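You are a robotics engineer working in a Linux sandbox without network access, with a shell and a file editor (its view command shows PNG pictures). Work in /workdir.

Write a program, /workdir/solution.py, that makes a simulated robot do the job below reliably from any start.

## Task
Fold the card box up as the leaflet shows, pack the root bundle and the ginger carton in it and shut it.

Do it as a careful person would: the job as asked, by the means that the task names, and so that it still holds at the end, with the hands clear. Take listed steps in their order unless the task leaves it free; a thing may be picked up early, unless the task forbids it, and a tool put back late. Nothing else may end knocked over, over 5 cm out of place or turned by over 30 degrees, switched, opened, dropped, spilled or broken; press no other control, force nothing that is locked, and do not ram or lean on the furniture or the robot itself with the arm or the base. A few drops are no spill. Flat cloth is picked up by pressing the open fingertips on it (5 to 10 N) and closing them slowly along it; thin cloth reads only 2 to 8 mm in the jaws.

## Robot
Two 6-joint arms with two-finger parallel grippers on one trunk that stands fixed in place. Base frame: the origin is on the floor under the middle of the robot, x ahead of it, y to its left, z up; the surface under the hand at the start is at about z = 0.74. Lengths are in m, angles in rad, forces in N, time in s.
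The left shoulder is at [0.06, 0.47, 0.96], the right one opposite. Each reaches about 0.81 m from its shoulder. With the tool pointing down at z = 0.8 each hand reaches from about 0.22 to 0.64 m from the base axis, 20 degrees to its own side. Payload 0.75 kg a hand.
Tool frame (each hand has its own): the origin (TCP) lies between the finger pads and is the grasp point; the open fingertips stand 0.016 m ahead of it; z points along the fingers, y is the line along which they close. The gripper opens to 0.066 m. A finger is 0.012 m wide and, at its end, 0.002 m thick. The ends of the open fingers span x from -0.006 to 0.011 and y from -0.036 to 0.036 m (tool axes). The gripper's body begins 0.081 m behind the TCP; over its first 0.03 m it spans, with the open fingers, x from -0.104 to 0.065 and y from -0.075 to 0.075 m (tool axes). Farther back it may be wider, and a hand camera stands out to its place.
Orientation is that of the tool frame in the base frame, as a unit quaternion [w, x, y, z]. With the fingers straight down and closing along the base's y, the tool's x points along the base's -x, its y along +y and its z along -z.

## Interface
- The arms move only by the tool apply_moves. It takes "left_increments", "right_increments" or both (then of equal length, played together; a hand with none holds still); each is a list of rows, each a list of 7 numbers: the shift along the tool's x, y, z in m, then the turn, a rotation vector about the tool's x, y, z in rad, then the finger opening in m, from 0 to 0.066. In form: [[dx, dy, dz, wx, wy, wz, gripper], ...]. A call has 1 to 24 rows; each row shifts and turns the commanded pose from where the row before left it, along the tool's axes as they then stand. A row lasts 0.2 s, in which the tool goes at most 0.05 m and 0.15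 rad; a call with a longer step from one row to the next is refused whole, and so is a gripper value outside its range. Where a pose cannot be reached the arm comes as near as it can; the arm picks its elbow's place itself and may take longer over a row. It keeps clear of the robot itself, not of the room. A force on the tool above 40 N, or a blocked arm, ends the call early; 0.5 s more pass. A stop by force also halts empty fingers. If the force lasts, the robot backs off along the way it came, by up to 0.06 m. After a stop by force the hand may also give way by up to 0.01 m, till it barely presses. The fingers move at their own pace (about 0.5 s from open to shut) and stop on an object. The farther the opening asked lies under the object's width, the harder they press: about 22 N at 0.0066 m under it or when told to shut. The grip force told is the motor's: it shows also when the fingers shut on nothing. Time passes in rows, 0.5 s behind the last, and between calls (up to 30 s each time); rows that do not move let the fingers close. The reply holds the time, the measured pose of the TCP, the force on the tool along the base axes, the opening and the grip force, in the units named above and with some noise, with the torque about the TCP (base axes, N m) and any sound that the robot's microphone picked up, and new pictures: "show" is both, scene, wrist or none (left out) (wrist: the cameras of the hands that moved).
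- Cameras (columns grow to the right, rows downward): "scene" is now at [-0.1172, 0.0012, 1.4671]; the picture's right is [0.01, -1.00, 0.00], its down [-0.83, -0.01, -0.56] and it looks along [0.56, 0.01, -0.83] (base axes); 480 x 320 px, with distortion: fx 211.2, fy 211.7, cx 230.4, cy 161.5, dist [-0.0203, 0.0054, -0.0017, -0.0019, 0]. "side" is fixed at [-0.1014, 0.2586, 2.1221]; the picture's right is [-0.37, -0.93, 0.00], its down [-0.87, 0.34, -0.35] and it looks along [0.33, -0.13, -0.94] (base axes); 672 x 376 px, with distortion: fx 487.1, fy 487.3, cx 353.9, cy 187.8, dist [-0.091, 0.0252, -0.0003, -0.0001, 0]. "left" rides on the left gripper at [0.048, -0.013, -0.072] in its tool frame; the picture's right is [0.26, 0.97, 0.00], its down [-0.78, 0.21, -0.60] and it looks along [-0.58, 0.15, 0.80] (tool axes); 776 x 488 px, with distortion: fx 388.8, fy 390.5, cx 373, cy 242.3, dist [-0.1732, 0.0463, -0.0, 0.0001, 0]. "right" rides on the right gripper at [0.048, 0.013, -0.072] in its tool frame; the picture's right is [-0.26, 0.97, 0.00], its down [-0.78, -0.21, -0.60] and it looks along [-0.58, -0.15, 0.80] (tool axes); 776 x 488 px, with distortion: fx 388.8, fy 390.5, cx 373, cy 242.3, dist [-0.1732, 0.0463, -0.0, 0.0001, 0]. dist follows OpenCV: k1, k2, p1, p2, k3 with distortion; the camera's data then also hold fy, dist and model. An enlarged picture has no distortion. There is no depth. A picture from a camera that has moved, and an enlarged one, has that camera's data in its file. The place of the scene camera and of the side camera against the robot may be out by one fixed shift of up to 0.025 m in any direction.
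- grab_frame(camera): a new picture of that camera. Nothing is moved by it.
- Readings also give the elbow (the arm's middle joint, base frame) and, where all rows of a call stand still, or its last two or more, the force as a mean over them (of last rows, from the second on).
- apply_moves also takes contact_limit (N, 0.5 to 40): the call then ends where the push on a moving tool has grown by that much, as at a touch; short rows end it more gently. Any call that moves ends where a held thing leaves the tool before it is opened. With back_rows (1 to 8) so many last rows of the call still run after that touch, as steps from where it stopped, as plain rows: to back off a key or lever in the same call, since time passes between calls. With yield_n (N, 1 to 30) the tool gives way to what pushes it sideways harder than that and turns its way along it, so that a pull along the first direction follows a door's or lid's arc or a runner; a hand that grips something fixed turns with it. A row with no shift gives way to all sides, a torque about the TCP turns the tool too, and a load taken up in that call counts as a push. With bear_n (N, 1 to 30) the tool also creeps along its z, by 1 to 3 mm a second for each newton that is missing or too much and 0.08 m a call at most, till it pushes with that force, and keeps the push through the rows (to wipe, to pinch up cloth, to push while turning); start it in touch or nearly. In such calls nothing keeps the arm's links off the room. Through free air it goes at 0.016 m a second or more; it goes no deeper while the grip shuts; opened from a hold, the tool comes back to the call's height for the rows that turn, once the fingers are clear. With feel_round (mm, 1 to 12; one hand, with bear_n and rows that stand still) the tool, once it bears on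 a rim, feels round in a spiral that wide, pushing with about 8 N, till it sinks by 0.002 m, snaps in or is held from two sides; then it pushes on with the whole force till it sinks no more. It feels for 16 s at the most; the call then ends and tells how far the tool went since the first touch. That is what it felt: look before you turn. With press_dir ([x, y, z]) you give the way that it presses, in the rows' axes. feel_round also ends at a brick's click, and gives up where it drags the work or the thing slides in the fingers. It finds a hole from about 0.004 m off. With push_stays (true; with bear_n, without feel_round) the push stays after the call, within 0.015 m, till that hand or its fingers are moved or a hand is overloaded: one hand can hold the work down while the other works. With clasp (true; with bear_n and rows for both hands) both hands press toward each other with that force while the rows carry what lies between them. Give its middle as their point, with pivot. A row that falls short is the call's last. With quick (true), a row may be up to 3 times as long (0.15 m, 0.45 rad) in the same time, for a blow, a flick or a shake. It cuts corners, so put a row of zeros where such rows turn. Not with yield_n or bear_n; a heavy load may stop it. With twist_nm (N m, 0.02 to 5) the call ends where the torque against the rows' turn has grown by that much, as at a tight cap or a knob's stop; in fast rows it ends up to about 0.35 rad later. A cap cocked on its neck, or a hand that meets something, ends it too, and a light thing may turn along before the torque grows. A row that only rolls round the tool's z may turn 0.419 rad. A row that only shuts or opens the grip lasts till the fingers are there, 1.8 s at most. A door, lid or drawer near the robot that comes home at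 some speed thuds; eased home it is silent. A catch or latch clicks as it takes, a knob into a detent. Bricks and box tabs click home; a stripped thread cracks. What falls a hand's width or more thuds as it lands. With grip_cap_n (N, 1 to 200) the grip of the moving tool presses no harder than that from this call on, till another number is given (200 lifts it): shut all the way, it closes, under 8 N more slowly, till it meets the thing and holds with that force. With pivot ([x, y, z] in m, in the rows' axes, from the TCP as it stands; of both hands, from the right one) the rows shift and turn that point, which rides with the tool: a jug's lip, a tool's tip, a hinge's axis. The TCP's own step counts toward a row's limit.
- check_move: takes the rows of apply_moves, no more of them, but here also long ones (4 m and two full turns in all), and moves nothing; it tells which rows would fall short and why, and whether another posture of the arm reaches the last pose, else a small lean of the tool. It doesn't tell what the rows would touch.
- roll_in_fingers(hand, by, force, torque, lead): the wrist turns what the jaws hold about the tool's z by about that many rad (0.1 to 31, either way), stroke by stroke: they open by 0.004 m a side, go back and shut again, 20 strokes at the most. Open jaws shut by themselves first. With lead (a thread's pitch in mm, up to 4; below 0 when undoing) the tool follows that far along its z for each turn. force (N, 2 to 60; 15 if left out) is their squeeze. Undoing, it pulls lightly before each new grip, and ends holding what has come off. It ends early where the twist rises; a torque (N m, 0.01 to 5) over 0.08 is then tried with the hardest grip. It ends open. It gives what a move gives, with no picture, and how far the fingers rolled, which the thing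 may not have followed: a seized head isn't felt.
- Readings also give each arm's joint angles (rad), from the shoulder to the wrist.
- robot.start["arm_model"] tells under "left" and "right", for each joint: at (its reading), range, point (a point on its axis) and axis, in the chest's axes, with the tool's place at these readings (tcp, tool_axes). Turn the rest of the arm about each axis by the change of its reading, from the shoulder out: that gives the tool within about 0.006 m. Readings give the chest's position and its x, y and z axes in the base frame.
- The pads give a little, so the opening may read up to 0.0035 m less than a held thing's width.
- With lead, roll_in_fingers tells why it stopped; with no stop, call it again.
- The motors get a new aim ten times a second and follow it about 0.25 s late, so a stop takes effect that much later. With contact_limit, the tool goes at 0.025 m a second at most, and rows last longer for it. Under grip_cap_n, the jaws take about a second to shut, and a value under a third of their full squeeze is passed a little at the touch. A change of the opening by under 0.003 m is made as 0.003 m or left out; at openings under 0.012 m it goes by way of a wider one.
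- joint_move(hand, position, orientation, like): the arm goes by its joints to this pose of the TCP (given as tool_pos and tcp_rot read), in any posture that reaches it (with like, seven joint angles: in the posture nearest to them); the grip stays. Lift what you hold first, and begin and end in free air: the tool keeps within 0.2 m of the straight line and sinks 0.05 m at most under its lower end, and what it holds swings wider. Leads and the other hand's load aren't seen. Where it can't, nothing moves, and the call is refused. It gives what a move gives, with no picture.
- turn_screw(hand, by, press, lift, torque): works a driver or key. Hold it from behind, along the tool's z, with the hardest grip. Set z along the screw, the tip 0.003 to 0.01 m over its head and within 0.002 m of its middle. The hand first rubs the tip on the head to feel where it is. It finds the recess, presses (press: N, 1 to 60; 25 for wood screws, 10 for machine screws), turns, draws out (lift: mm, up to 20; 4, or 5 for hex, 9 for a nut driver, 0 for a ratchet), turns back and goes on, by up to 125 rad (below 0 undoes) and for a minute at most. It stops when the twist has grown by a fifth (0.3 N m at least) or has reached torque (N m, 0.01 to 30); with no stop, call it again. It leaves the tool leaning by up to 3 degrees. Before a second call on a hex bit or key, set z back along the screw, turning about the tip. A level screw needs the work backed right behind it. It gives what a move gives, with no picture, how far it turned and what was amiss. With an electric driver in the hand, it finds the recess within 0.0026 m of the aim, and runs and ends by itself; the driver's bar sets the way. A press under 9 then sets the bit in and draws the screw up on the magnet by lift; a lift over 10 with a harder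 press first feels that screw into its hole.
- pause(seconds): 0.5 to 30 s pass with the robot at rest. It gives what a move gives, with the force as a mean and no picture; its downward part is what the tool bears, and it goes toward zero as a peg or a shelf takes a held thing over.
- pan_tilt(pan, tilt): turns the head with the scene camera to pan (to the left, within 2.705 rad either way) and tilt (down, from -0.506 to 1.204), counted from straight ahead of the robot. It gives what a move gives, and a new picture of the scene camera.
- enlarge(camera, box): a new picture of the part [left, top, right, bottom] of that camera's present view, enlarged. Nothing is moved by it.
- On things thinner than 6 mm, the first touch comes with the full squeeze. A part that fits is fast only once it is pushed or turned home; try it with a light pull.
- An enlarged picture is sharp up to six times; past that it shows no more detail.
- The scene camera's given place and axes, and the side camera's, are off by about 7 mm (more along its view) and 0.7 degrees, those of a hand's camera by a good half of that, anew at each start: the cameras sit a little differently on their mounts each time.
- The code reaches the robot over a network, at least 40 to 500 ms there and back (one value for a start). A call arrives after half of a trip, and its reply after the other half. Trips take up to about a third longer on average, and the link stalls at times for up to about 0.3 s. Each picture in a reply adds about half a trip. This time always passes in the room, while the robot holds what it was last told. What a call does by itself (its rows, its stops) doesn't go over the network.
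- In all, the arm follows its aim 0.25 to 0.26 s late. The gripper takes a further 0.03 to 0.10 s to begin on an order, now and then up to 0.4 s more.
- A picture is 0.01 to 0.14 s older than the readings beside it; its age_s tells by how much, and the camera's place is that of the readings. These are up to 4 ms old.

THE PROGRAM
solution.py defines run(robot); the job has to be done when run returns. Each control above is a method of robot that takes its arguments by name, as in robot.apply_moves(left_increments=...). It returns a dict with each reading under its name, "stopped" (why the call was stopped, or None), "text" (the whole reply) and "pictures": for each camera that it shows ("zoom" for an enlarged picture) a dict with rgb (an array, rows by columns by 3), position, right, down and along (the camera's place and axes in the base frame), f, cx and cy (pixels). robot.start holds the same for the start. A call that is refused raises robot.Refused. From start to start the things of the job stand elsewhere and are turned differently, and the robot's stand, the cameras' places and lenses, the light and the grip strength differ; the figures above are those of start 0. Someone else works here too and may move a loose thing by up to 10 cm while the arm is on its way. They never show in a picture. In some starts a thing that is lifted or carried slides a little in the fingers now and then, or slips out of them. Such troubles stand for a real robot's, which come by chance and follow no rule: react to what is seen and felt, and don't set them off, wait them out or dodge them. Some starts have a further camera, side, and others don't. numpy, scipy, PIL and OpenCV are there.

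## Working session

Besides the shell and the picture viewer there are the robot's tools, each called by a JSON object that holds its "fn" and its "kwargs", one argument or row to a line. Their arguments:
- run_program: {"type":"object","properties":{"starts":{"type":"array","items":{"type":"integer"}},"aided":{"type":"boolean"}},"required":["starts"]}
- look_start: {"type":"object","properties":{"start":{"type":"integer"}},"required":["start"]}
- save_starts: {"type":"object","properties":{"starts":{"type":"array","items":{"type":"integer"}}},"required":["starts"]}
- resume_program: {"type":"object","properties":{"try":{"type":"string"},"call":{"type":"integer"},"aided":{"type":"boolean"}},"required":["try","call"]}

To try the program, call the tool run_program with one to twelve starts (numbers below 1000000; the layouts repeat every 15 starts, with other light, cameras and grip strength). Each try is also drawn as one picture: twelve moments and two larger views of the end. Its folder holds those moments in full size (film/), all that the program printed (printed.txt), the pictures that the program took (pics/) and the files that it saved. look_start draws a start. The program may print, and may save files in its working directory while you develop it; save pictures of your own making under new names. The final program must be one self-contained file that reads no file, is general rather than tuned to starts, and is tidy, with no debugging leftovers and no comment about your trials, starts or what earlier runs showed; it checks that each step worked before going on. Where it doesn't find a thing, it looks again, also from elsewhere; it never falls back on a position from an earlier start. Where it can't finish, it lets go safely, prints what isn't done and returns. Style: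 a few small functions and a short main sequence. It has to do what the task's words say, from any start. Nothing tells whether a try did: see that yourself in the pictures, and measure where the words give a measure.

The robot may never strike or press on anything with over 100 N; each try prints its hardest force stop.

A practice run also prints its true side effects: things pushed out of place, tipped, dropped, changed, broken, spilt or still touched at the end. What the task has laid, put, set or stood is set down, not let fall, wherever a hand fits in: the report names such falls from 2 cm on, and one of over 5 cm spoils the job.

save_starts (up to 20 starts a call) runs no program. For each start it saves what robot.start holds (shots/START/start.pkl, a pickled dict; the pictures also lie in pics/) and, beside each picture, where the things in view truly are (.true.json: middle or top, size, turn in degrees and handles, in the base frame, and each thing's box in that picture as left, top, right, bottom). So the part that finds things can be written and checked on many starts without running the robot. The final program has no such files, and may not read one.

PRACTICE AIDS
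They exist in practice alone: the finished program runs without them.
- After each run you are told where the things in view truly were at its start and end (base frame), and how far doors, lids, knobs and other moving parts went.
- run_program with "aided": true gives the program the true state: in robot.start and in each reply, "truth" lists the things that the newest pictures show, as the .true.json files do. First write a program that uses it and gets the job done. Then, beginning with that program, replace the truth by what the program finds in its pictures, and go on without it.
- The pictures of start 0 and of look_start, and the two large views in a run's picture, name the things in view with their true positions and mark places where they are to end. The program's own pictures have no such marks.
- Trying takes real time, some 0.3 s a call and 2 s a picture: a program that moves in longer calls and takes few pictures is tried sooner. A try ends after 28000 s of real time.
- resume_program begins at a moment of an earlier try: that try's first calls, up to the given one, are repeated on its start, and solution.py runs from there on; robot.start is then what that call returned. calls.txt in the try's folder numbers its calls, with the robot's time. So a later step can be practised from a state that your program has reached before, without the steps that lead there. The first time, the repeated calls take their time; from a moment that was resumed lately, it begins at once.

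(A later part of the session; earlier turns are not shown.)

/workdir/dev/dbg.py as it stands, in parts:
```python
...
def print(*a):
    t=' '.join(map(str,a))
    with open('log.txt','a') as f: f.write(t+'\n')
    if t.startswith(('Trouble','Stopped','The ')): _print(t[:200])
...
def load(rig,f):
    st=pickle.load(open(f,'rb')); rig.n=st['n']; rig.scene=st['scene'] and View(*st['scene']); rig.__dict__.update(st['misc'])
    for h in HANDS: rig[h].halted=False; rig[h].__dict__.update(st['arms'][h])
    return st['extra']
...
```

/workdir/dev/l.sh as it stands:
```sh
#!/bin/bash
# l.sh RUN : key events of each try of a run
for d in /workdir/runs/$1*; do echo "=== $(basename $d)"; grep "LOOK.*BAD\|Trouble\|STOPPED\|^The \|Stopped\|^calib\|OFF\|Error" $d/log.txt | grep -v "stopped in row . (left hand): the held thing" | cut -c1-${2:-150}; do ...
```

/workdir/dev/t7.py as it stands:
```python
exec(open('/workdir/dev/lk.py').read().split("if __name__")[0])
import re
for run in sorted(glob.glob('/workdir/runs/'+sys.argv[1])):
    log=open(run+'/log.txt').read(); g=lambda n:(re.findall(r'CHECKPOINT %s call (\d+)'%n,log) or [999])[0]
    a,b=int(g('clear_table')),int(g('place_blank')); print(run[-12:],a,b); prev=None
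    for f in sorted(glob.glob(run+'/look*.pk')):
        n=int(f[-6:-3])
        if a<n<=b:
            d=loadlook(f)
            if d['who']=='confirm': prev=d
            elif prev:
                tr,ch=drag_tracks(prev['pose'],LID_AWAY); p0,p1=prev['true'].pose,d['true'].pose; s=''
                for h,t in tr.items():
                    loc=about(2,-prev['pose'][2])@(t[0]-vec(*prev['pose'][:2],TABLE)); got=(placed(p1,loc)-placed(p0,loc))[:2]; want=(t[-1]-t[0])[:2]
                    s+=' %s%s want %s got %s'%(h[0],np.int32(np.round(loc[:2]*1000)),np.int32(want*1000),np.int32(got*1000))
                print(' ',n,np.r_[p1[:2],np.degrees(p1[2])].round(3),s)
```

```bash
cd /workdir; for s in 9 11 23 12; do echo "== $s"; sed -n '/^straddle/,/CHECKPOINT front/p' runs/049_start$s/log.txt | head -34 | cut -c1-170; done
```

```text
== 9
straddle #235 l err [-1.8 -2.2  0. ] F [ 9. -7.  8.] w 44.1 wt=42 fw=84 iw=2 lfe=88 rfe=89 rs=85 ls=84
roll 0.00 #236 l err [-1.1 -1.7 -0.7] F [ 4. -4. -7.] w 44.1 wt=49 fw=89 rfe=91 lfe=92
roll 0.25 #237 l err [-1.3 -3.9 -1.2] F [ 3. -7. -6.] w 43.7 wt=58 fw=91 iw=4 lfe=97 rfe=96
roll 0.50 #238 l err [-1.7 -3.9 -0.4] F [ 2. -6. -5.] w 43.7 wt=66 iw=7 lfe=99 rfe=99 ls=85
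roll 0.75 #239 l err [-2.9 -4.4  0.6] F [ 10. -14.  10.] w 43.7 iw=17
roll 1.00 #242 l err [-1.1 -1.8  0.7] F [ 10. -13.   8.] w 44.1 wt=79 iw=14 lfe=98 rfe=98 ls=88 rs=88
roll 1.25 #243 l err [-1.5 -2.   0.2] F [  8. -11.   7.] w 44.1 wt=84 iw=23 lfe=97 rfe=97 ls=89 rs=89
roll 1.50 #244 l err [-0.7 -2.2 -1.1] F [  8. -12.   6.] w 44.1 wt=97 iw=20 lfe=93 rfe=92 ls=90 rs=90
roll 1.75 #245 l err [-0.2 -1.  -1. ] F [  9. -11.   6.] w 41.3 wt=98 iw=29 lfe=92
roll 2.00 #246 l err [ 0.5 -0.4 -0.7] F [ 10. -12.   6.] w 38.6 iw=32 lfe=91 rfe=90
roll 2.25 #247 l err [ 1.2 -1.7 -1.9] F [ 5. -6.  8.] w 35.9 iw=41 wt=97 fw=90 lfe=90 rfe=90
   STOPPED 248 stopped in row 3 (left hand): the held thing left the tool; the commanded pose is now the measured one
roll 2.50 #248 l err [0. 0. 0.] F [-0.  1.  1.] w 30.4 iw=48 wt=98
roll 2.75 #249 l err [-1.4  2.5  5.5] F [ 10. -13.   2.] w 27.7 iw=52
squeezed 0.0199 #250  iw=66 fw=89 wt=94 bw=2
squeezed 0.0183 #252  wt=92 iw=69 ls=90 bw=0
squeezed 0.0168 #254  iw=77 wt=87 ls=89 rs=89 lbe=89 rbe=89
squeezed 0.0164 #256  iw=80 wt=85
squeezed 0.0156 #258  iw=85 wt=82
squeezed 0.0160 #260  iw=83 wt=83
seat 16 #263  iw=80 wt=85
seat 21 #264  
seat 26 #265  
LOOK #271 survey BAD [0.369 0.255 3.107] None front=51(None) top=56(None) inner=46(None)
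LOOK #273 survey BAD [0.369 0.255 3.107] [-2.1  0.7  0.6] front=51(47) top=56(75) inner=46(27)
Trouble: the right hand cannot reach [0.288 0.257 0.825]
LOOK #276 survey BAD [0.369 0.255 3.107] [-2.2  0.6  0.6] front=51(48) top=56(74) inner=46(0)
Trouble: the right hand cannot reach [0.287 0.257 0.825]
LOOK #279 survey BAD [0.369 0.255 3.107] [-2.2  0.7  0.6] front=51(47) top=56(75) inner=46(27)
Trouble: the right hand cannot reach [0.287 0.257 0.825]
LOOK #282 survey BAD [0.369 0.255 3.107] [-2.2  0.6  0.6] front=51(48) top=56(74) inner=46(-1)
Trouble: the right hand cannot reach [0.287 0.257 0.825]
LOOK #285 survey BAD [0.369 0.255 3.107] [-2.2  0.6  0.6] front=51(47) top=56(75) inner=46(27)
Stopped, because the front wall does not lock. Not done: roll the front wall over; fold the lid's wings and flap; fold the back wall up; pack the root bundle and the ging
== 11
straddle #284 l err [-2.9 -2.8  2.3] F [10. -8.  7.] w 44.2 wt=46 fw=81 iw=2 rs=85
roll 0.00 #285 l err [-2.6 -2.9  1.2] F [ 2. -4. -9.] w 44.2 wt=53 fw=85 iw=2
roll 0.25 #286 l err [-2.4 -3.5  0.7] F [ 1. -5. -7.] w 44.2 wt=55 fw=91 lfe=95 rfe=95
roll 0.50 #287 l err [-3.  -3.5  0.4] F [ 2. -6. -5.] w 43.9 wt=66 iw=7 lfe=97 rfe=97
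roll 0.75 #288 l err [-3.  -4.5  0.7] F [ 11. -14.   7.] w 43.9 wt=71 iw=12 lfe=98 rfe=98 rs=86
roll 1.00 #291 l err [-1.2 -1.8  1.7] F [ 10. -11.   7.] w 44.4 wt=82 iw=11 ls=88 rs=88
roll 1.25 #292 l err [-1.3 -2.6  4. ] F [ 10. -12.  10.] w 44.2 wt=83 iw=17 ls=89 rs=89
roll 1.50 #293 l err [-1.7 -2.1  1.7] F [ 10. -13.   6.] w 44.2 wt=98 iw=16 lfe=94 rfe=94 ls=91 rs=91
roll 1.75 #294 l err [-1.5 -1.6  0.6] F [  9. -12.   8.] w 41.3 iw=28 lfe=94 rfe=93
roll 2.00 #295 l err [-1.4 -0.7  1.7] F [  9. -13.   8.] w 38.4 iw=33 lfe=93 rfe=92
roll 2.25 #296 l err [-0.1 -0.2  1.4] F [ 10. -10.   6.] w 35.5 iw=38 lfe=92 rfe=92
   STOPPED 297 stopped in row 3 (left hand): the held thing left the tool; the commanded pose is now the measured one
roll 2.50 #297 l err [0. 0. 0.] F [ 7. -6. -0.] w 30.7 iw=45 lfe=91 rfe=91
roll 2.75 #298 l err [-1.9  1.8  6.1] F [ 10. -13.   3.] w 28.3 iw=48 lfe=90 rfe=90
squeezed 0.0187 #299  iw=70 fw=89 wt=92
squeezed 0.0173 #301  iw=78 wt=86 ls=89 rs=90
squeezed 0.0168 #303  iw=79 wt=86
squeezed 0.0166 #305  iw=80 wt=85 lbe=89
squeezed 0.0163 #307  iw=82 wt=83
squeezed 0.0158 #309  iw=85 wt=82 ls=89
seat 16 #312  iw=81 wt=84 rs=89
seat 21 #313  
seat 26 #314  
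LOOK #320 survey BAD [ 0.277  0.469 -3.142] None front=85(None) top=71(None) inner=60(None)
LOOK #322 survey BAD [ 0.276  0.469 -3.142] None front=84(None) top=71(None) inner=59(None)
LOOK #323 survey BAD [ 0.276  0.469 -3.142] None back=-0(None) lid=0(None) side+=89(None) side-=89(None) front=84(None) wing+=0(None) wing-=0(None) top=71(None) inner=59(
LOOK #327 survey BAD [ 0.279  0.496 -3.054] None front=51(None) top=57(None) inner=46(None)
LOOK #328 survey BAD [ 0.279  0.496 -3.054] None back=-0(None) lid=1(None) side+=87(None) side-=85(None) front=51(None) wing+=2(None) wing-=0(None) top=57(None) inner=46(
LOOK #333 survey BAD [ 0.279  0.496 -3.054] None front=51(None) top=57(None) inner=46(None)
LOOK #334 survey BAD [ 0.279  0.496 -3.054] None back=-0(None) lid=1(None) side+=87(None) side-=85(None) front=51(None) wing+=2(None) wing-=0(None) top=57(None) inner=46(
LOOK #338 survey BAD [ 0.279  0.496 -3.054] None front=51(None) top=57(None) inner=46(None)
LOOK #339 survey BAD [ 0.279  0.496 -3.054] None back=-0(None) lid=1(None) side+=87(None) side-=85(None) front=51(None) wing+=2(None) wing-=0(None) top=57(None) inner=46(
LOOK #343 survey BAD [ 0.279  0.496 -3.054] None front=51(None) top=57(None) inner=46(None)
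LOOK #344 survey BAD [ 0.279  0.496 -3.054] None back=-0(None) lid=1(None) side+=87(None) side-=85(None) front=51(None) wing+=2(None) wing-=0(None) top=57(None) inner=46(
== 23
straddle #236 l err [-0.2  0.   1.1] F [10. -8.  9.] w 44.0 wt=48 iw=2 ls=84
roll 0.00 #237 l err [-0.  -1.7 -1. ] F [ 1. -5. -9.] w 44.0 wt=57 fw=85 iw=3
roll 0.25 #238 l err [-0.  -3.1 -0.6] F [ 1. -7. -7.] w 44.0 fw=91 rfe=92 lfe=96
roll 0.50 #239 l err [-0.5 -3.8 -1.4] F [ 2. -6. -6.] w 44.0 wt=69 iw=6 lfe=97 rfe=94 ls=86
roll 0.75 #240 l err [-0.4 -2.5 -1.2] F [ 10. -12.   6.] w 44.0 wt=77 iw=9 ls=87
roll 1.00 #243 l err [ 1.3 -0.1 -0.2] F [ 11. -11.   7.] w 44.4 wt=86 iw=9 ls=89 rs=89
roll 1.25 #244 l err [ 1.3 -1.8 -2. ] F [  8. -11.   6.] w 44.4 wt=96 iw=12 lfe=93 ls=91 rs=90
roll 1.50 #245 l err [ 0.7 -0.6 -1.3] F [ 10. -13.   8.] w 44.4 wt=98 iw=19 rfe=93
roll 1.75 #246 l err [ 1.2 -0.  -1. ] F [  8. -12.   6.] w 41.4 iw=28 lfe=92 rfe=92
roll 2.00 #247 l err [ 1.7 -0.3  0.3] F [  8. -11.   7.] w 38.9 iw=33
roll 2.25 #248 l err [2.2 0.2 0. ] F [ 11. -12.   6.] w 35.9 iw=37 lfe=91 rfe=91
   STOPPED 249 stopped in row 3 (left hand): the held thing left the tool; the commanded pose is now the measured one
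roll 2.50 #249 l err [0. 0. 0.] F [-5.  5.  1.] w 30.3 iw=46 lfe=90
   STOPPED 250 stopped in row 3 (left hand): the held thing left the tool; the commanded pose is now the measured one
roll 2.75 #250 l err [0. 0. 0.] F [-4.  4.  1.] w 27.0 iw=50 rfe=90
squeezed 0.0196 #251  iw=65 fw=89 wt=95 bw=1
squeezed 0.0181 #253  wt=92 iw=69 ls=89 bw=0
squeezed 0.0174 #255  wt=88 iw=74
squeezed 0.0159 #257  iw=82 wt=84 lbe=88 rbe=88
squeezed 0.0163 #259  iw=81 rs=90
squeezed 0.0159 #261  iw=83
seat 16 #264  iw=78 wt=86
seat 21 #265  
seat 26 #266  
LOOK #272 survey BAD [ 0.268  0.447 -3.019] None front=52(None) top=57(None) inner=44(None)
LOOK #274 survey BAD [ 0.266  0.448 -3.037] None front=51(None) top=57(None) inner=44(None)
LOOK #275 survey BAD [ 0.266  0.448 -3.037] None back=1(None) lid=1(None) side+=88(None) side-=84(None) front=51(None) wing+=0(None) wing-=0(None) top=57(None) inner=44(N
LOOK #279 survey BAD [ 0.266  0.448 -3.037] None front=51(None) top=57(None) inner=44(None)
LOOK #280 survey BAD [ 0.266  0.448 -3.037] None back=1(None) lid=1(None) side+=88(None) side-=84(None) front=51(None) wing+=1(None) wing-=0(None) top=57(None) inner=44(N
LOOK #285 survey BAD [ 0.266  0.448 -3.037] None front=51(None) top=57(None) inner=44(None)
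LOOK #286 survey BAD [ 0.266  0.448 -3.037] None back=1(None) lid=1(None) side+=88(None) side-=84(None) front=51(None) wing+=1(None) wing-=0(None) top=57(None) inner=44(N
LOOK #290 survey BAD [ 0.266  0.448 -3.037] None front=51(None) top=57(None) inner=44(None)
LOOK #291 survey BAD [ 0.266  0.448 -3.037] None back=1(None) lid=1(None) side+=88(None) side-=84(None) front=51(None) wing+=1(None) wing-=0(None) top=57(None) inner=44(N
LOOK #295 survey BAD [ 0.266  0.448 -3.037] None front=51(None) top=57(None) inner=44(None)
== 12
straddle #229 l err [-1.7 -1.7 -0.2] F [ 8. -8.  8.] w 44.1 wt=48 fw=82 iw=2 lfe=88 rfe=88 rs=85 ls=85
roll 0.00 #230 l err [-1.5 -2.2 -0.4] F [ 2. -6. -8.] w 44.0 wt=54 fw=86
roll 0.25 #231 l err [-1.5 -3.1 -0.9] F [ 2. -5. -5.] w 43.9 wt=57 fw=91 iw=3 lfe=95 rfe=95
roll 0.50 #232 l err [-1.8 -3.5 -0.4] F [ 1. -6. -4.] w 43.9 wt=67 iw=7 lfe=97 rfe=97 ls=86
roll 0.75 #233 l err [-2.4 -4.1 -1.5] F [ 10. -10.   6.] w 44.0 wt=76 iw=10 lfe=98 rfe=98 rs=87 ls=87
roll 1.00 #236 l err [-1.8 -2.5 -0. ] F [ 13. -13.   8.] w 44.0 wt=83 iw=12 ls=89 rs=89
roll 1.25 #237 l err [-2.3 -2.1 -0.7] F [  8. -10.   7.] w 44.2 wt=94 iw=14 lfe=95 rfe=95 ls=91 rs=91
roll 1.50 #238 l err [-1.7 -1.2 -1. ] F [  9. -11.   6.] w 44.2 wt=99 iw=18 lfe=94 rfe=94
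roll 1.75 #239 l err [-0.5 -0.7 -2.6] F [  8. -11.   5.] w 41.4 iw=31 lfe=93 rfe=93
roll 2.00 #240 l err [ 0.  -0.  -1.6] F [ 10. -11.   5.] w 38.6 iw=33 lfe=93 rfe=93
roll 2.25 #241 l err [ 0.2 -0.8 -0.6] F [ 3. -4.  9.] w 33.8 iw=40
roll 2.50 #242 l err [ 0.4 -1.  -0.8] F [ 7. -8.  7.] w 31.7 iw=46 lfe=91 rfe=91
roll 2.75 #243 l err [-0.2 -0.6 -0.8] F [ 10. -14.   6.] w 27.3 iw=55
squeezed 0.0096 #244  iw=109 fw=90 wt=70 lfe=90 rfe=90 ls=88 rs=88 lbe=88
squeezed 0.0083 #246  iw=106 wt=74 rbe=90
   TEXT 248 heard: click, click
seat 16 #248  iw=99 wt=82
CHECKPOINT front_wall call 254
```

```bash
cd /workdir; for s in 1 2 4 6 7 13 14 18; do echo "== $s"; sed -n '/^roll 2.00/,/CHECKPOINT front/p' runs/049_start$s/log.txt | head -20 | sed 's/stopped in row.*held thing.*/HELD/' | cut -c1-100; done
```

```text
== 1
roll 2.00 #259 l err [ 1.2  0.1 -0.3] F [ 7. -8.  5.] w 38.8 iw=35 lfe=92 rfe=92
roll 2.25 #260 l err [1.7 0.2 0. ] F [ 6. -7.  8.] w 35.7 iw=38 rfe=91 lfe=91
roll 2.50 #261 l err [ 1.4 -0.5  1.2] F [ 8. -9.  9.] w 30.0 iw=46 rfe=90 lfe=90
roll 2.75 #262 l err [ 1.1 -0.8  2.8] F [  8. -10.   9.] w 27.0 iw=52
squeezed 0.0224 #263  iw=60 wt=97
squeezed 0.0201 #265  iw=70 fw=89 wt=92 rfe=90 lfe=90 rs=90 ls=89
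squeezed 0.0198 #267  iw=73 wt=90
squeezed 0.0148 #269  iw=94 wt=76 rs=88 ls=88 lbe=88 rbe=88
squeezed 0.0084 #271  iw=106 fw=90 wt=75
   TEXT 273 heard: click, click
seat 16 #273  iw=98 wt=83
CHECKPOINT front_wall call 279
== 2
roll 2.00 #278 l err [ 2.   0.5 -1.6] F [  8. -10.   5.] w 38.8 iw=32 lfe=92 rfe=92
roll 2.25 #279 l err [ 1.8 -0.6 -1.1] F [  9. -13.   8.] w 33.8 iw=40 lfe=91 rfe=91
roll 2.50 #280 l err [ 1.9 -0.9 -1.3] F [  9. -13.   5.] w 30.4 iw=50 fw=90 wt=97 lfe=90 rfe=90
   STOPPED 281 HELD
roll 2.75 #281 l err [0. 0. 0.] F [ 3. -2. -0.] w 28.5 iw=53
squeezed 0.0182 #282  iw=80 fw=89 wt=85 ls=89 rs=89
squeezed 0.0084 #284  iw=105 fw=90 wt=75 lbe=88 rbe=88
seat 16 #286  
seat 21 #287  iw=103 wt=77
   TEXT 288 heard: click, click
seat 26 #288  iw=101 wt=80
CHECKPOINT front_wall call 294
== 4
roll 2.00 #295 l err [ 0.6  1.7 -2.9] F [ 7. -8.  6.] w 38.7 iw=35
roll 2.25 #296 l err [ 0.7  0.7 -0.8] F [  8. -12.   8.] w 34.1 iw=39 lfe=92 rfe=92
roll 2.50 #297 l err [ 0.6  0.9 -0.4] F [  7. -12.   8.] w 30.4 iw=47 lfe=92 rfe=91
   STOPPED 298 HELD
roll 2.75 #298 l err [0. 0. 0.] F [-1.  2.  1.] w 26.3 iw=55 lfe=91 rfe=91
squeezed 0.0205 #299  iw=71 fw=89 wt=91 lfe=90 rfe=90 ls=89 rs=90
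squeezed 0.0192 #301  iw=77 wt=87
squeezed 0.0083 #303  iw=108 fw=90 wt=73 ls=88 rs=89 lbe=89
seat 16 #305  
seat 21 #306  iw=103 wt=77
   TEXT 307 heard: click, click
seat 26 #307  iw=100 wt=81
CHECKPOINT front_wall call 313
== 6
roll 2.00 #237 l err [ 3.  0. -0.] F [ 7. -9.  7.] w 38.6 iw=30 rfe=92 lfe=93
roll 2.25 #238 l err [ 2.3 -0.3  0.4] F [ 10. -13.   8.] w 34.3 iw=38 rfe=92 lfe=92
roll 2.50 #239 l err [ 1.9 -0.3  1.2] F [  9. -12.   9.] w 31.4 iw=44 rfe=91 lfe=91
   STOPPED 240 HELD
roll 2.75 #240 l err [0. 0. 0.] F [-5.  5.  1.] w 27.1 iw=53 rfe=90 lfe=90
squeezed 0.0195 #241  iw=72 fw=89 wt=90 rfe=90 lfe=90 rs=89 ls=89
squeezed 0.0168 #243  iw=86 wt=81
squeezed 0.0086 #245  iw=106 fw=90 wt=74 rs=88 ls=88 rbe=88 lbe=88
   TEXT 247 heard: click, click
seat 16 #247  iw=100 wt=80
CHECKPOINT front_wall call 253
== 7
roll 2.00 #256 l err [-0.4  0.8  1. ] F [ 8. -9.  7.] w 38.4 iw=32 lfe=93 rfe=93
roll 2.25 #257 l err [0.3 1.6 1.8] F [ 9. -9.  6.] w 35.7 iw=36
roll 2.50 #258 l err [0.1 0.3 2.9] F [ 9. -9.  6.] w 32.5 iw=44 lfe=92 rfe=92
   STOPPED 259 HELD
roll 2.75 #259 l err [0. 0. 0.] F [-3.  4. -0.] w 28.8 iw=51 wt=98 lfe=91 rfe=91
squeezed 0.0208 #260  iw=65 fw=89 wt=95 lfe=90 rfe=90
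squeezed 0.0198 #262  iw=71 wt=91 ls=90 rs=90
squeezed 0.0170 #264  iw=85 wt=81 ls=89 rs=89
squeezed 0.0084 #266  iw=106 fw=90 wt=74 rbe=88 bw=-1
   TEXT 268 heard: click, click
seat 16 #268  iw=99 wt=82
CHECKPOINT front_wall call 274
== 13
roll 2.00 #249 l err [ 0.5  0.9 -0.1] F [  8. -11.   8.] w 38.6 iw=29 rfe=93 lfe=93
   STOPPED 250 HELD
roll 2.25 #250 l err [0. 0. 0.] F [ 3. -1. -1.] w 35.3 iw=36 rfe=92 lfe=92
roll 2.50 #251 l err [-2.7  4.3  6.8] F [  9. -12.   4.] w 30.2 iw=42 wt=97 fw=90 rfe=90 lfe=90
   STOPPED 252 HELD
roll 2.75 #252 l err [0. 0. 0.] F [ 3. -3. -0.] w 27.1 iw=47
squeezed 0.0180 #253  wt=96 iw=64 fw=89
squeezed 0.0170 #255  wt=92 iw=69 rs=90 ls=90
squeezed 0.0163 #257  wt=88 iw=75 rs=89 ls=89 rbe=89
squeezed 0.0158 #259  wt=87 iw=77 lbe=88
squeezed 0.0151 #261  wt=84 iw=81
squeezed 0.0149 #263  wt=83 iw=82
seat 16 #266  wt=86 iw=79
seat 21 #267  
seat 26 #268  
LOOK #274 survey BAD [0.362 0.102 3.107] [0.2 0.4 0.9] front=52(51) top=57(89) inner=46(6)
pinched #279 r err [ 0.   0.7 -3.5] F [-3. -7.  5.] w 1.9 rfe=87 iw=46 fw=52 wt=57 lfe=86 ls=85
carried #280 r err [-0.2  1.7 -3.6] F [ -9. -21.  -5.] w 1.9 
straddle #293 l err [-2.4  0.1  0.8] F [ 7. -7.  8.] w 44.9 fw=64 rfe=86 rs=86
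roll 0.00 #294 l err [-1.5 -0.8 -2.7] F [ -0.  -2. -12.] w 44.9 fw=66
== 14
roll 2.00 #260 l err [0.2 1.9 0.9] F [ 10. -12.   7.] w 38.5 iw=32 lfe=93
roll 2.25 #261 l err [0.4 3.2 2. ] F [ 10. -13.   7.] w 35.8 iw=35 lfe=92 rfe=92
roll 2.50 #262 l err [0.5 1.9 3.6] F [  9. -14.   8.] w 30.7 iw=44 rfe=92
roll 2.75 #263 l err [0.4 1.7 3.4] F [  9. -11.   8.] w 27.0 iw=53 lfe=91
squeezed 0.0202 #264  iw=68 fw=89 wt=93 lfe=90 rfe=90 ls=90 rs=90
squeezed 0.0083 #266  iw=106 fw=90 wt=74 ls=88 rs=88 rbe=88
   TEXT 268 heard: click, click
seat 16 #268  iw=98 wt=82
CHECKPOINT front_wall call 274
== 18
roll 2.00 #250 l err [-0.6  1.3  3.2] F [  8. -10.   8.] w 38.2 iw=30 lfe=92 rfe=92
roll 2.25 #251 l err [-0.2  2.8  2.8] F [ 8. -9.  7.] w 35.4 iw=35 lfe=92 rfe=92
roll 2.50 #252 l err [-0.2  2.3  4. ] F [ 10. -12.   9.] w 30.8 iw=42 lfe=91
roll 2.75 #253 l err [-0.8  2.1  5.1] F [ 10. -13.   9.] w 27.1 iw=50 rfe=90
squeezed 0.0193 #254  iw=67 fw=89 wt=94 lfe=90 rfe=90 ls=90 rs=90
squeezed 0.0192 #256  
squeezed 0.0178 #258  iw=77 wt=87 ls=89 rs=89 lbe=90
squeezed 0.0139 #260  iw=96 fw=90 wt=74 rbe=87
squeezed 0.0085 #262  iw=106
seat 16 #264  
   TEXT 265 heard: click, click
seat 21 #265  iw=100 wt=80
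CHECKPOINT front_wall call 271
```

```bash
cd /workdir; dev/l.sh 049 170 | grep -v "^The box is\|OFF" | awk '/^===/{n=0} n++<9' | cut -c1-170; for s in 1 2 4 6 7 9 11 12 13 14 18 23; do echo -n "$s: "; grep CHECKPOINT runs/049_start$s/log.txt | awk '{printf "%s ", $4}'; echo; done
```

```text
=== 049_start1
calibration 7 [1.  0.4 1.1 0.5 0.5 1.  0.6 0.7 0.8 0.9 0.9 0.3 0.7 0.5 0.9] #41  
LOOK #463 survey BAD [ 0.441 -0.     1.553] [-0.4  0.4  0. ] lid=92(85)
=== 049_start11
calibration 8 [2.7 2.5 1.1 1.  0.7 0.8 1.2 0.5 1.  1.1 0.8 1.  1.6 1.6 1.2 1. ] #41  
LOOK #320 survey BAD [ 0.277  0.469 -3.142] None front=85(None) top=71(None) inner=60(None)
LOOK #322 survey BAD [ 0.276  0.469 -3.142] None front=84(None) top=71(None) inner=59(None)
LOOK #323 survey BAD [ 0.276  0.469 -3.142] None back=-0(None) lid=0(None) side+=89(None) side-=89(None) front=84(None) wing+=0(None) wing-=0(None) top=71(None) inner=59(
LOOK #327 survey BAD [ 0.279  0.496 -3.054] None front=51(None) top=57(None) inner=46(None)
LOOK #328 survey BAD [ 0.279  0.496 -3.054] None back=-0(None) lid=1(None) side+=87(None) side-=85(None) front=51(None) wing+=2(None) wing-=0(None) top=57(None) inner=46(
LOOK #333 survey BAD [ 0.279  0.496 -3.054] None front=51(None) top=57(None) inner=46(None)
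LOOK #334 survey BAD [ 0.279  0.496 -3.054] None back=-0(None) lid=1(None) side+=87(None) side-=85(None) front=51(None) wing+=2(None) wing-=0(None) top=57(None) inner=46(
=== 049_start12
calibration 8 [1.6 1.5 0.9 0.8 1.3 1.7 0.8 1.  5.2 1.7 2.1 1.  1.6 1.7 2.4 1.9] #41  
LOOK #306 bring BAD [ 0.347  0.173 -3.142] [ 4.5 -1.1 -1. ] 
=== 049_start13
calibration 7 [1.8 1.5 1.4 1.4 1.6 7.6 0.9 1.3 2.1 0.4 0.7 1.9 0.9 2.  1.1] #41  
LOOK #274 survey BAD [0.362 0.102 3.107] [0.2 0.4 0.9] front=52(51) top=57(89) inner=46(6)
=== 049_start14
calibration 7 [1.6 1.4 2.7 1.  1.1 1.8 1.4 1.  1.1 4.7 1.8 1.  1.  1.  0.8] #39  
=== 049_start18
calibration 8 [0.5 0.7 1.1 0.7 0.6 1.2 0.4 0.5 0.7 0.8 0.7 0.4 0.8 0.6 1.2 1. ] #41  
LOOK #455 survey BAD [0.444 0.    1.588] [-0.2  0.2 -0.5] lid=93(86)
=== 049_start2
calibration 7 [0.4 1.1 0.6 0.7 0.6 0.8 0.7 1.1 1.1 0.9 0.4 0.7 0.8 0.7 1. ] #41  
=== 049_start23
calibration 6 [1.1 0.8 0.8 0.9 0.8 1.7 0.9 1.6 1.  0.8 1.1 1.4 1.2] #37  
LOOK #272 survey BAD [ 0.268  0.447 -3.019] None front=52(None) top=57(None) inner=44(None)
LOOK #274 survey BAD [ 0.266  0.448 -3.037] None front=51(None) top=57(None) inner=44(None)
LOOK #275 survey BAD [ 0.266  0.448 -3.037] None back=1(None) lid=1(None) side+=88(None) side-=84(None) front=51(None) wing+=0(None) wing-=0(None) top=57(None) inner=44(N
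LOOK #279 survey BAD [ 0.266  0.448 -3.037] None front=51(None) top=57(None) inner=44(None)
LOOK #280 survey BAD [ 0.266  0.448 -3.037] None back=1(None) lid=1(None) side+=88(None) side-=84(None) front=51(None) wing+=1(None) wing-=0(None) top=57(None) inner=44(N
LOOK #285 survey BAD [ 0.266  0.448 -3.037] None front=51(None) top=57(None) inner=44(None)
LOOK #286 survey BAD [ 0.266  0.448 -3.037] None back=1(None) lid=1(None) side+=88(None) side-=84(None) front=51(None) wing+=1(None) wing-=0(None) top=57(None) inner=44(N
=== 049_start4
calibration 7 [0.7 0.7 1.  0.6 0.5 0.6 0.6 0.5 0.8 0.7 0.5 1.  1.2 1.6 1.4] #39  
=== 049_start6
calibration 8 [0.7 1.2 0.5 0.5 0.9 0.8 0.8 1.5 0.5 1.1 0.5 0.5 0.8 0.8 0.4 1.1] #41  
LOOK #428 survey BAD [0.437 0.001 1.553] [ 0.2 -0.1  0.4] back=90(88) lid=62(62) wing+=87(89) wing-=87(96)
=== 049_start7
calibration 7 [1.  0.7 0.6 0.3 0.8 1.  1.5 0.7 0.5 1.2 0.5 0.6 0.7 0.7 0.6] #39  
Trouble: the item is not in the right hand
=== 049_start9
calibration 7 [0.9 0.9 1.4 1.  0.8 0.5 0.6 0.5 0.8 1.1 1.1 1.  0.7 1. ] #37  
LOOK #271 survey BAD [0.369 0.255 3.107] None front=51(None) top=56(None) inner=46(None)
LOOK #273 survey BAD [0.369 0.255 3.107] [-2.1  0.7  0.6] front=51(47) top=56(75) inner=46(27)
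Trouble: the right hand cannot reach [0.288 0.257 0.825]
LOOK #276 survey BAD [0.369 0.255 3.107] [-2.2  0.6  0.6] front=51(48) top=56(74) inner=46(0)
Trouble: the right hand cannot reach [0.287 0.257 0.825]
LOOK #279 survey BAD [0.369 0.255 3.107] [-2.2  0.7  0.6] front=51(47) top=56(75) inner=46(27)
Trouble: the right hand cannot reach [0.287 0.257 0.825]
1: 42 69 97 157 215 279 349 374 425 463 
2: 42 69 115 175 233 294 365 390 440 478 
4: 40 67 131 191 250 313 384 409 459 497 
6: 42 56 75 135 193 253 324 349 399 437 
7: 40 67 94 154 212 274 345 370 437 475 
9: 38 65 83 143 201 
11: 42 69 133 193 251 
12: 42 69 78 138 196 254 324 349 400 438 
13: 42 69 85 146 205 316 386 411 463 502 
14: 40 67 96 156 215 274 344 369 420 458 
18: 42 69 87 147 205 271 342 367 417 455 
23: 38 65 84 144 203 
```

```bash
cd /workdir; ls runs/049_start14/film runs/049_start14/pics/*scene.png | tr '\n' ' '; cat dev/mont.py; head -12 runs/049_start14/calls.txt | cut -c1-200; python3 -c "
import json
for s in (3,14):
  print([ (t['name'],t.get('centre'),t.get('yaw'),t.get('size')) for f in __import__('glob').glob('shots/%d/pics/*.true.json'%s) for t in json.load(open(f))['things'] if 'leaf' in t['name']])"
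```

```text
runs/049_start14/pics/000_scene.png runs/049_start14/pics/003_scene.png runs/049_start14/pics/004_scene.png runs/049_start14/pics/049_scene.png runs/049_start14/pics/064_scene.png runs/049_start14/pics/080_scene.png runs/049_start14/pics/430_scene.png runs/049_start14/pics/449_scene.png  runs/049_start14/film: 00_0s.png 01_29s.png 02_65s.png 03_94s.png 04_138s.png 05_210s.png 06_344s.png 07_491s.png 08_678s.png 09_798s.png 10_907s.png 11_1020s.png import sys,glob,cv2,numpy as np
run=glob.glob(f'/workdir/runs/{int(sys.argv[1]):03d}_*')[0]
pat=sys.argv[2] if len(sys.argv)>2 else 'zoom'
cols=int(sys.argv[3]) if len(sys.argv)>3 else 3
w=int(sys.argv[4]) if len(sys.argv)>4 else 480
sl=eval('slice(%s)'%sys.argv[5]) if len(sys.argv)>5 else slice(None)
fs=sorted(f for f in glob.glob(run+'/pics/*.png') if any(p in f.split('/')[-1] for p in pat.split(',')) and not f.split('/')[-1].startswith('000'))[sl]
I=[]
for f in fs:
    im=cv2.imread(f); im=np.clip(255*(im/255.)**0.8,0,255).astype(np.uint8)
    im=cv2.resize(im,(w,int(w/1.6)),interpolation=cv2.INTER_AREA); cv2.putText(im,f.split('/')[-1][:3],(3,16),0,0.55,(0,255,255),2); I.append(im)
while len(I)%cols: I.append(I[0]*0)
cv2.imwrite('/tmp/a.png',np.vstack([np.hstack(I[i:i+cols]) for i in range(0,len(I),cols)]))
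1 1.7 s joint_move
2 3.7 s joint_move
3 3.8 s grab_frame
4 3.9 s grab_frame
5 4.6 s enlarge
6 6.6 s joint_move
7 6.7 s grab_frame
8 8.9 s joint_move
9 9.0 s grab_frame
10 10.7 s joint_move
11 10.8 s grab_frame
12 13.9 s joint_move
[]
[('box leaflet', [0.6, 0.38, 0.873], -81.0, [0.42, 0.193, 0.265]), ('box leaflet', [0.6, 0.38, 0.873], -81.0, [0.42, 0.193, 0.265]), ('box leaflet', [0.6, 0.38, 0.873], -81.0, [0.42, 0.193, 0.265]), ('box leaflet', [0.6, 0.38, 0.873], -81.0, [0.42, 0.193, 0.265])]
```

View /workdir/runs/049_start14/film.png

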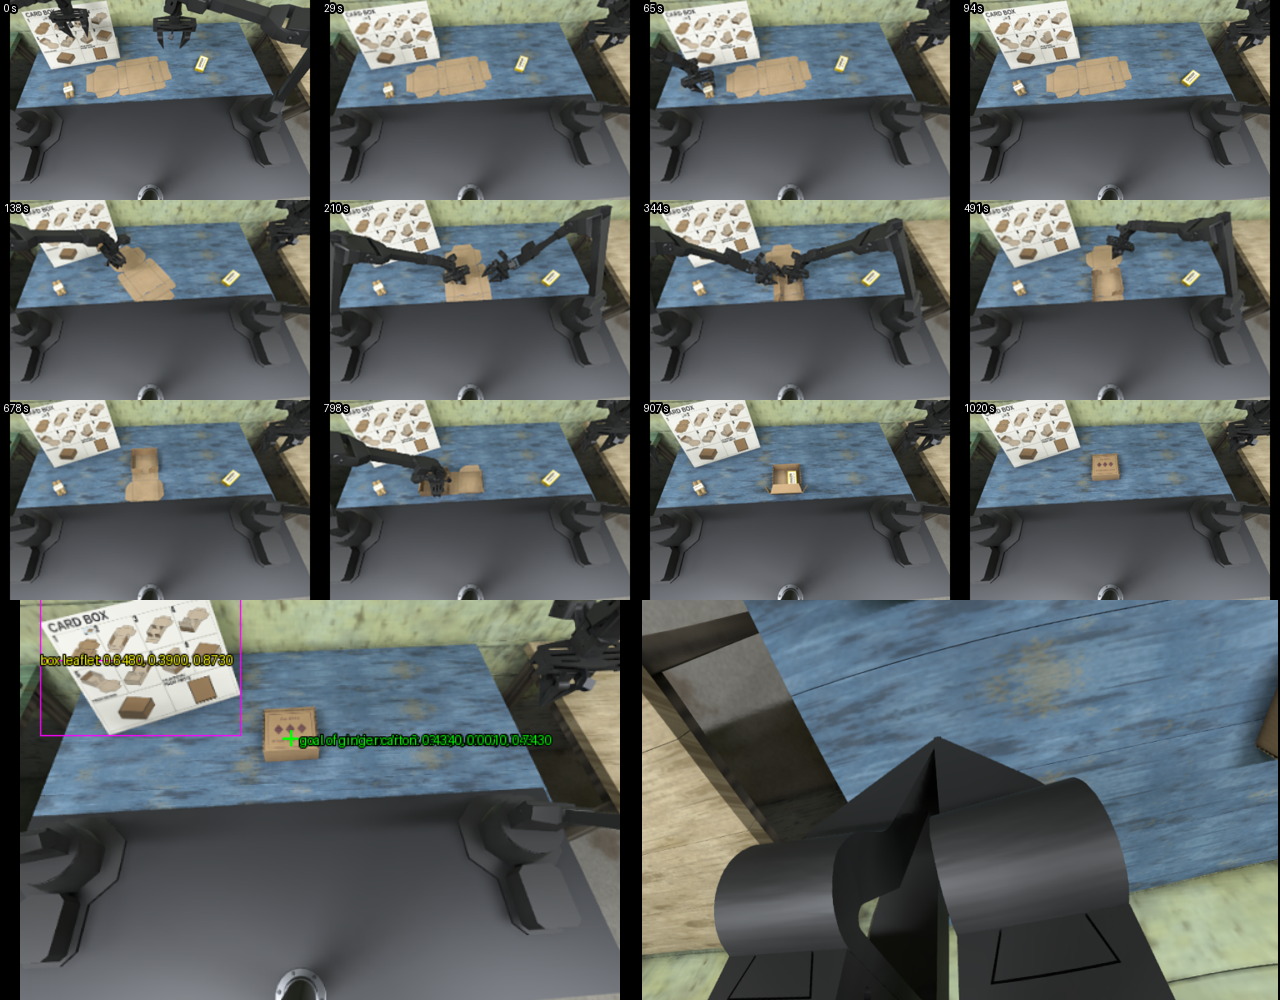

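```bash
cd /workdir; python3 dev/t7.py '049*' | cut -c1-150; python3 -c "
import json,glob
for s in range(15):
  T=[t for d in (s,1020+s if s<10 else 1005+s) for f in glob.glob('shots/%d/pics/*.true.json'%d) for t in json.load(open(f))['things']]
  print(s,[(t['centre'][:2],t['yaw']) for t in T if t['name']=='card box'][:1],[(t['centre'][:2],t['yaw']) for t in T if 'leaf' in t['name']][:1])"
```

```text
s/049_start1 69 97
  78 [  0.342  -0.113 -45.   ]  l[-95 210] want [124  55] got [109  45] r[ 100 -105] want [-81  64] got [-63  44]
  88 [  0.328  -0.012 -82.   ]  l[-100  100] want [94 73] got [71 72] r[105 -45] want [-99 121] got [-86  96]
  97 [  0.336  -0.002 -89.   ]  l[-100  100] want [21  0] got [21 -1] r[105 -45] want [-8 18] got [-5 14]
/049_start11 69 133
  78 [ 0.408  0.059 12.   ]  l[-40 190] want [78 21] got [69 17] r[ -50 -155] want [-92  -7] got [-10  -7]
  87 [ 0.412  0.05  -4.   ]  l[-95 210] want [74 25] got [60 21] r[ -50 -155] want [-86   8] got [-40   1]
  96 [  0.39    0.042 -20.   ]  l[-95 210] want [65  2] got [40  5] r[ -50 -155] want [-71  20] got [-61  14]
  106 [  0.366   0.007 -58.   ]  l[-100  100] want [ 77 -27] got [ 67 -25] r[ 100 -105] want [-160  -27] got [-118  -42]
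  115 [  0.35   -0.015 -81.   ]  l[-100  100] want [ 37 -47] got [ 35 -45] r[105 -45] want [-99   1] got [-61 -19]
  124 [  0.341  -0.006 -86.   ]  l[-100  100] want [0 1] got [0 1] r[105 -45] want [-36  23] got [-18  11]
  133 [  0.338  -0.003 -88.   ]  l[-100  100] want [0 0] got [0 0] r[105 -45] want [-16  10] got [-6  4]
/049_start12 69 78
  78 [  0.337   0.002 -93.   ]  l[-105  -45] want [-53  -2] got [-41   2] r[100 100] want [33 38] got [26 32]
/049_start13 69 85
  76 [   0.321    0.016 -105.   ]  l[-105   45] want [  48 -105] got [ 43 -88]
  85 [  0.335   0.002 -92.   ]  l[-105  -45] want [-14 -25] got [-11 -20] r[100 100] want [45  6] got [39  5]
/049_start14 67 96
  77 [  0.392   0.025 -12.   ]  l[-95 210] want [73 24] got [59 19] r[ -50 -155] want [-82  16] got [-68   8]
  87 [  0.36   -0.001 -58.   ]  l[-100  100] want [88 -5] got [76 -6] r[ 100 -105] want [-172  -27] got [-144  -42]
  96 [  0.339  -0.007 -86.   ]  l[-100  100] want [ 44 -40] got [ 39 -37] r[105 -45] want [-93   9] got [-76   0]
/049_start18 69 87
  78 [  0.33   0.   -84.  ]  l[-100  100] want [ 60 -22] got [ 42 -11] r[105 -45] want [-12  14] got [-5  9]
  87 [  0.334  -0.001 -87.   ]  l[-100  100] want [ 16 -10] got [ 9 -5] r[105 -45] want [-6  4] got [-1  0]
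s/049_start2 69 115
  78 [ 0.485  0.031 -7.   ]  l[-100  100] want [18 50] got [15 43] r[ -50 -155] want [-180   56] got [-55  28]
  87 [  0.453   0.018 -27.   ]  l[-100  100] want [17 17] got [11 10] r[  50 -155] want [-172    0] got [-88 -13]
  97 [  0.387  -0.003 -62.   ]  l[-100  100] want [ 22 -18] got [ 19 -20] r[ 100 -105] want [-193   -2] got [-153  -19]
  106 [  0.35   -0.013 -82.   ]  l[-100  100] want [  6 -34] got [  6 -32] r[105 -45] want [-115   13] got [-76  -6]
  115 [  0.342  -0.005 -86.   ]  l[-100  100] want [0 0] got [0 1] r[105 -45] want [-35  20] got [-15  10]
/049_start23 65 84
  75 [   0.378    0.025 -122.   ]  l[-100 -105] want [-172    0] got [-125   31] r[ 95 210] want [146  56] got [139  56]
  84 [  0.336   0.007 -93.   ]  l[-105  -45] want [-113  -35] got [-98 -23] r[100 100] want [26 14] got [20 14]
s/049_start4 67 131
  76 [  0.423  -0.045 160.   ]  l[  50 -155] want [-98   6] got [0 0] r[ 40 190] want [ 75 -36] got [ 60 -27]
  86 [   0.467    0.017 -171.   ]  l[  50 -155] want [-163  -33] got [-35  44] r[-40 285] want [192  76] got [187  68]
  95 [   0.444    0.019 -153.   ]  l[  50 -155] want [-77 -39] got [-64 -27] r[ 40 285] want [64 16] got [65 17]
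  104 [   0.41     0.022 -130.   ]  l[ -50 -155] want [-120  -40] got [-94 -19] r[ 95 210] want [57 24] got [55 25]
  113 [   0.355    0.022 -103.   ]  l[-105  -45] want [-158  -29] got [-108    3] r[100 100] want [ 9 20] got [ 7 20]
  122 [  0.346   0.013 -98.   ]  l[-105  -45] want [-43 -30] got [-18 -11] r[100 100] want [ 3 -3] got [ 1 -2]
  131 [  0.339   0.004 -94.   ]  l[-105  -45] want [-24 -18] got [-14 -11] r[100 100] want [ 1 -1] got [ 0 -2]
s/049_start6 56 75
  66 [   0.342    0.02  -100.   ]  l[-105  -45] want [-107  -64] got [-77 -32] r[100 100] want [151 -32] got [134 -31]
  75 [  0.338   0.005 -93.   ]  l[-105  -45] want [-27 -27] got [-17 -19] r[100 100] want [11 -3] got [ 9 -4]
s/049_start7 67 94
  76 [   0.37     0.055 -115.   ]  l[-100 -105] want [-127  -79] got [-88 -41] r[ 95 210] want [97 14] got [93 18]
  85 [  0.347   0.015 -99.   ]  l[-105  -45] want [-88 -68] got [-54 -43] r[100 100] want [ 18 -22] got [ 11 -21]
  94 [  0.34    0.003 -92.   ]  l[-105  -45] want [-29 -21] got [-20 -16] r[100 100] want [ 5 -1] got [ 6 -1]
s/049_start9 65 83
  74 [  0.348   0.004 -95.   ]  l[-105  -45] want [-113  100] got [-86 103] r[100 100] want [ 36 150] got [ 39 137]
  83 [  0.34    0.002 -92.   ]  l[-105  -45] want [-20  -7] got [-13  -4] r[100 100] want [-3  2] got [-2  2]
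0 [([0.341, -0.045], -34.0)] []
1 [([0.344, -0.172], -18.0)] []
2 [([0.499, 0.013], 9.0)] []
3 [([0.312, -0.005], -72.0)] []
4 [([0.39, -0.046], 149.0)] []
5 [([0.347, 0.075], -6.0)] []
6 [([0.327, 0.07], -150.0)] [([0.643, 0.408], -93.0)]
7 [([0.378, 0.09], -145.0)] []
8 [([0.403, 0.006], -164.0)] []
9 [([0.373, -0.105], -125.0)] []
10 [([0.457, -0.029], -163.0)] []
11 [([0.377, 0.064], 26.0)] []
12 [([0.343, -0.003], -110.0)] []
13 [([0.285, 0.094], -97.0)] [([0.706, 0.438], -90.0)]
14 [([0.401, 0.038], 8.0)] [([0.6, 0.38], -81.0)]
```

```bash
cd /workdir; python3 - <<'E'
import cv2,glob,numpy as np
I=[]
for r in sorted(glob.glob('runs/049*'))+['runs/048_start0','runs/048_start5','runs/048_start10']:
    f=sorted(glob.glob(r+'/pics/*scene.png')); a=cv2.imread(f[1],0); b=cv2.imread(f[-1],0)
    im=np.dstack([a,a,b])[:200,:300].copy(); cv2.putText(im,r[5:],(3,190),0,0.5,(0,255,255),1); I.append(im)
cv2.imwrite('/tmp/a.png',np.vstack([np.hstack(I[i:i+5]) for i in range(0,15,5)]))
E
```

```text
(no output)
```

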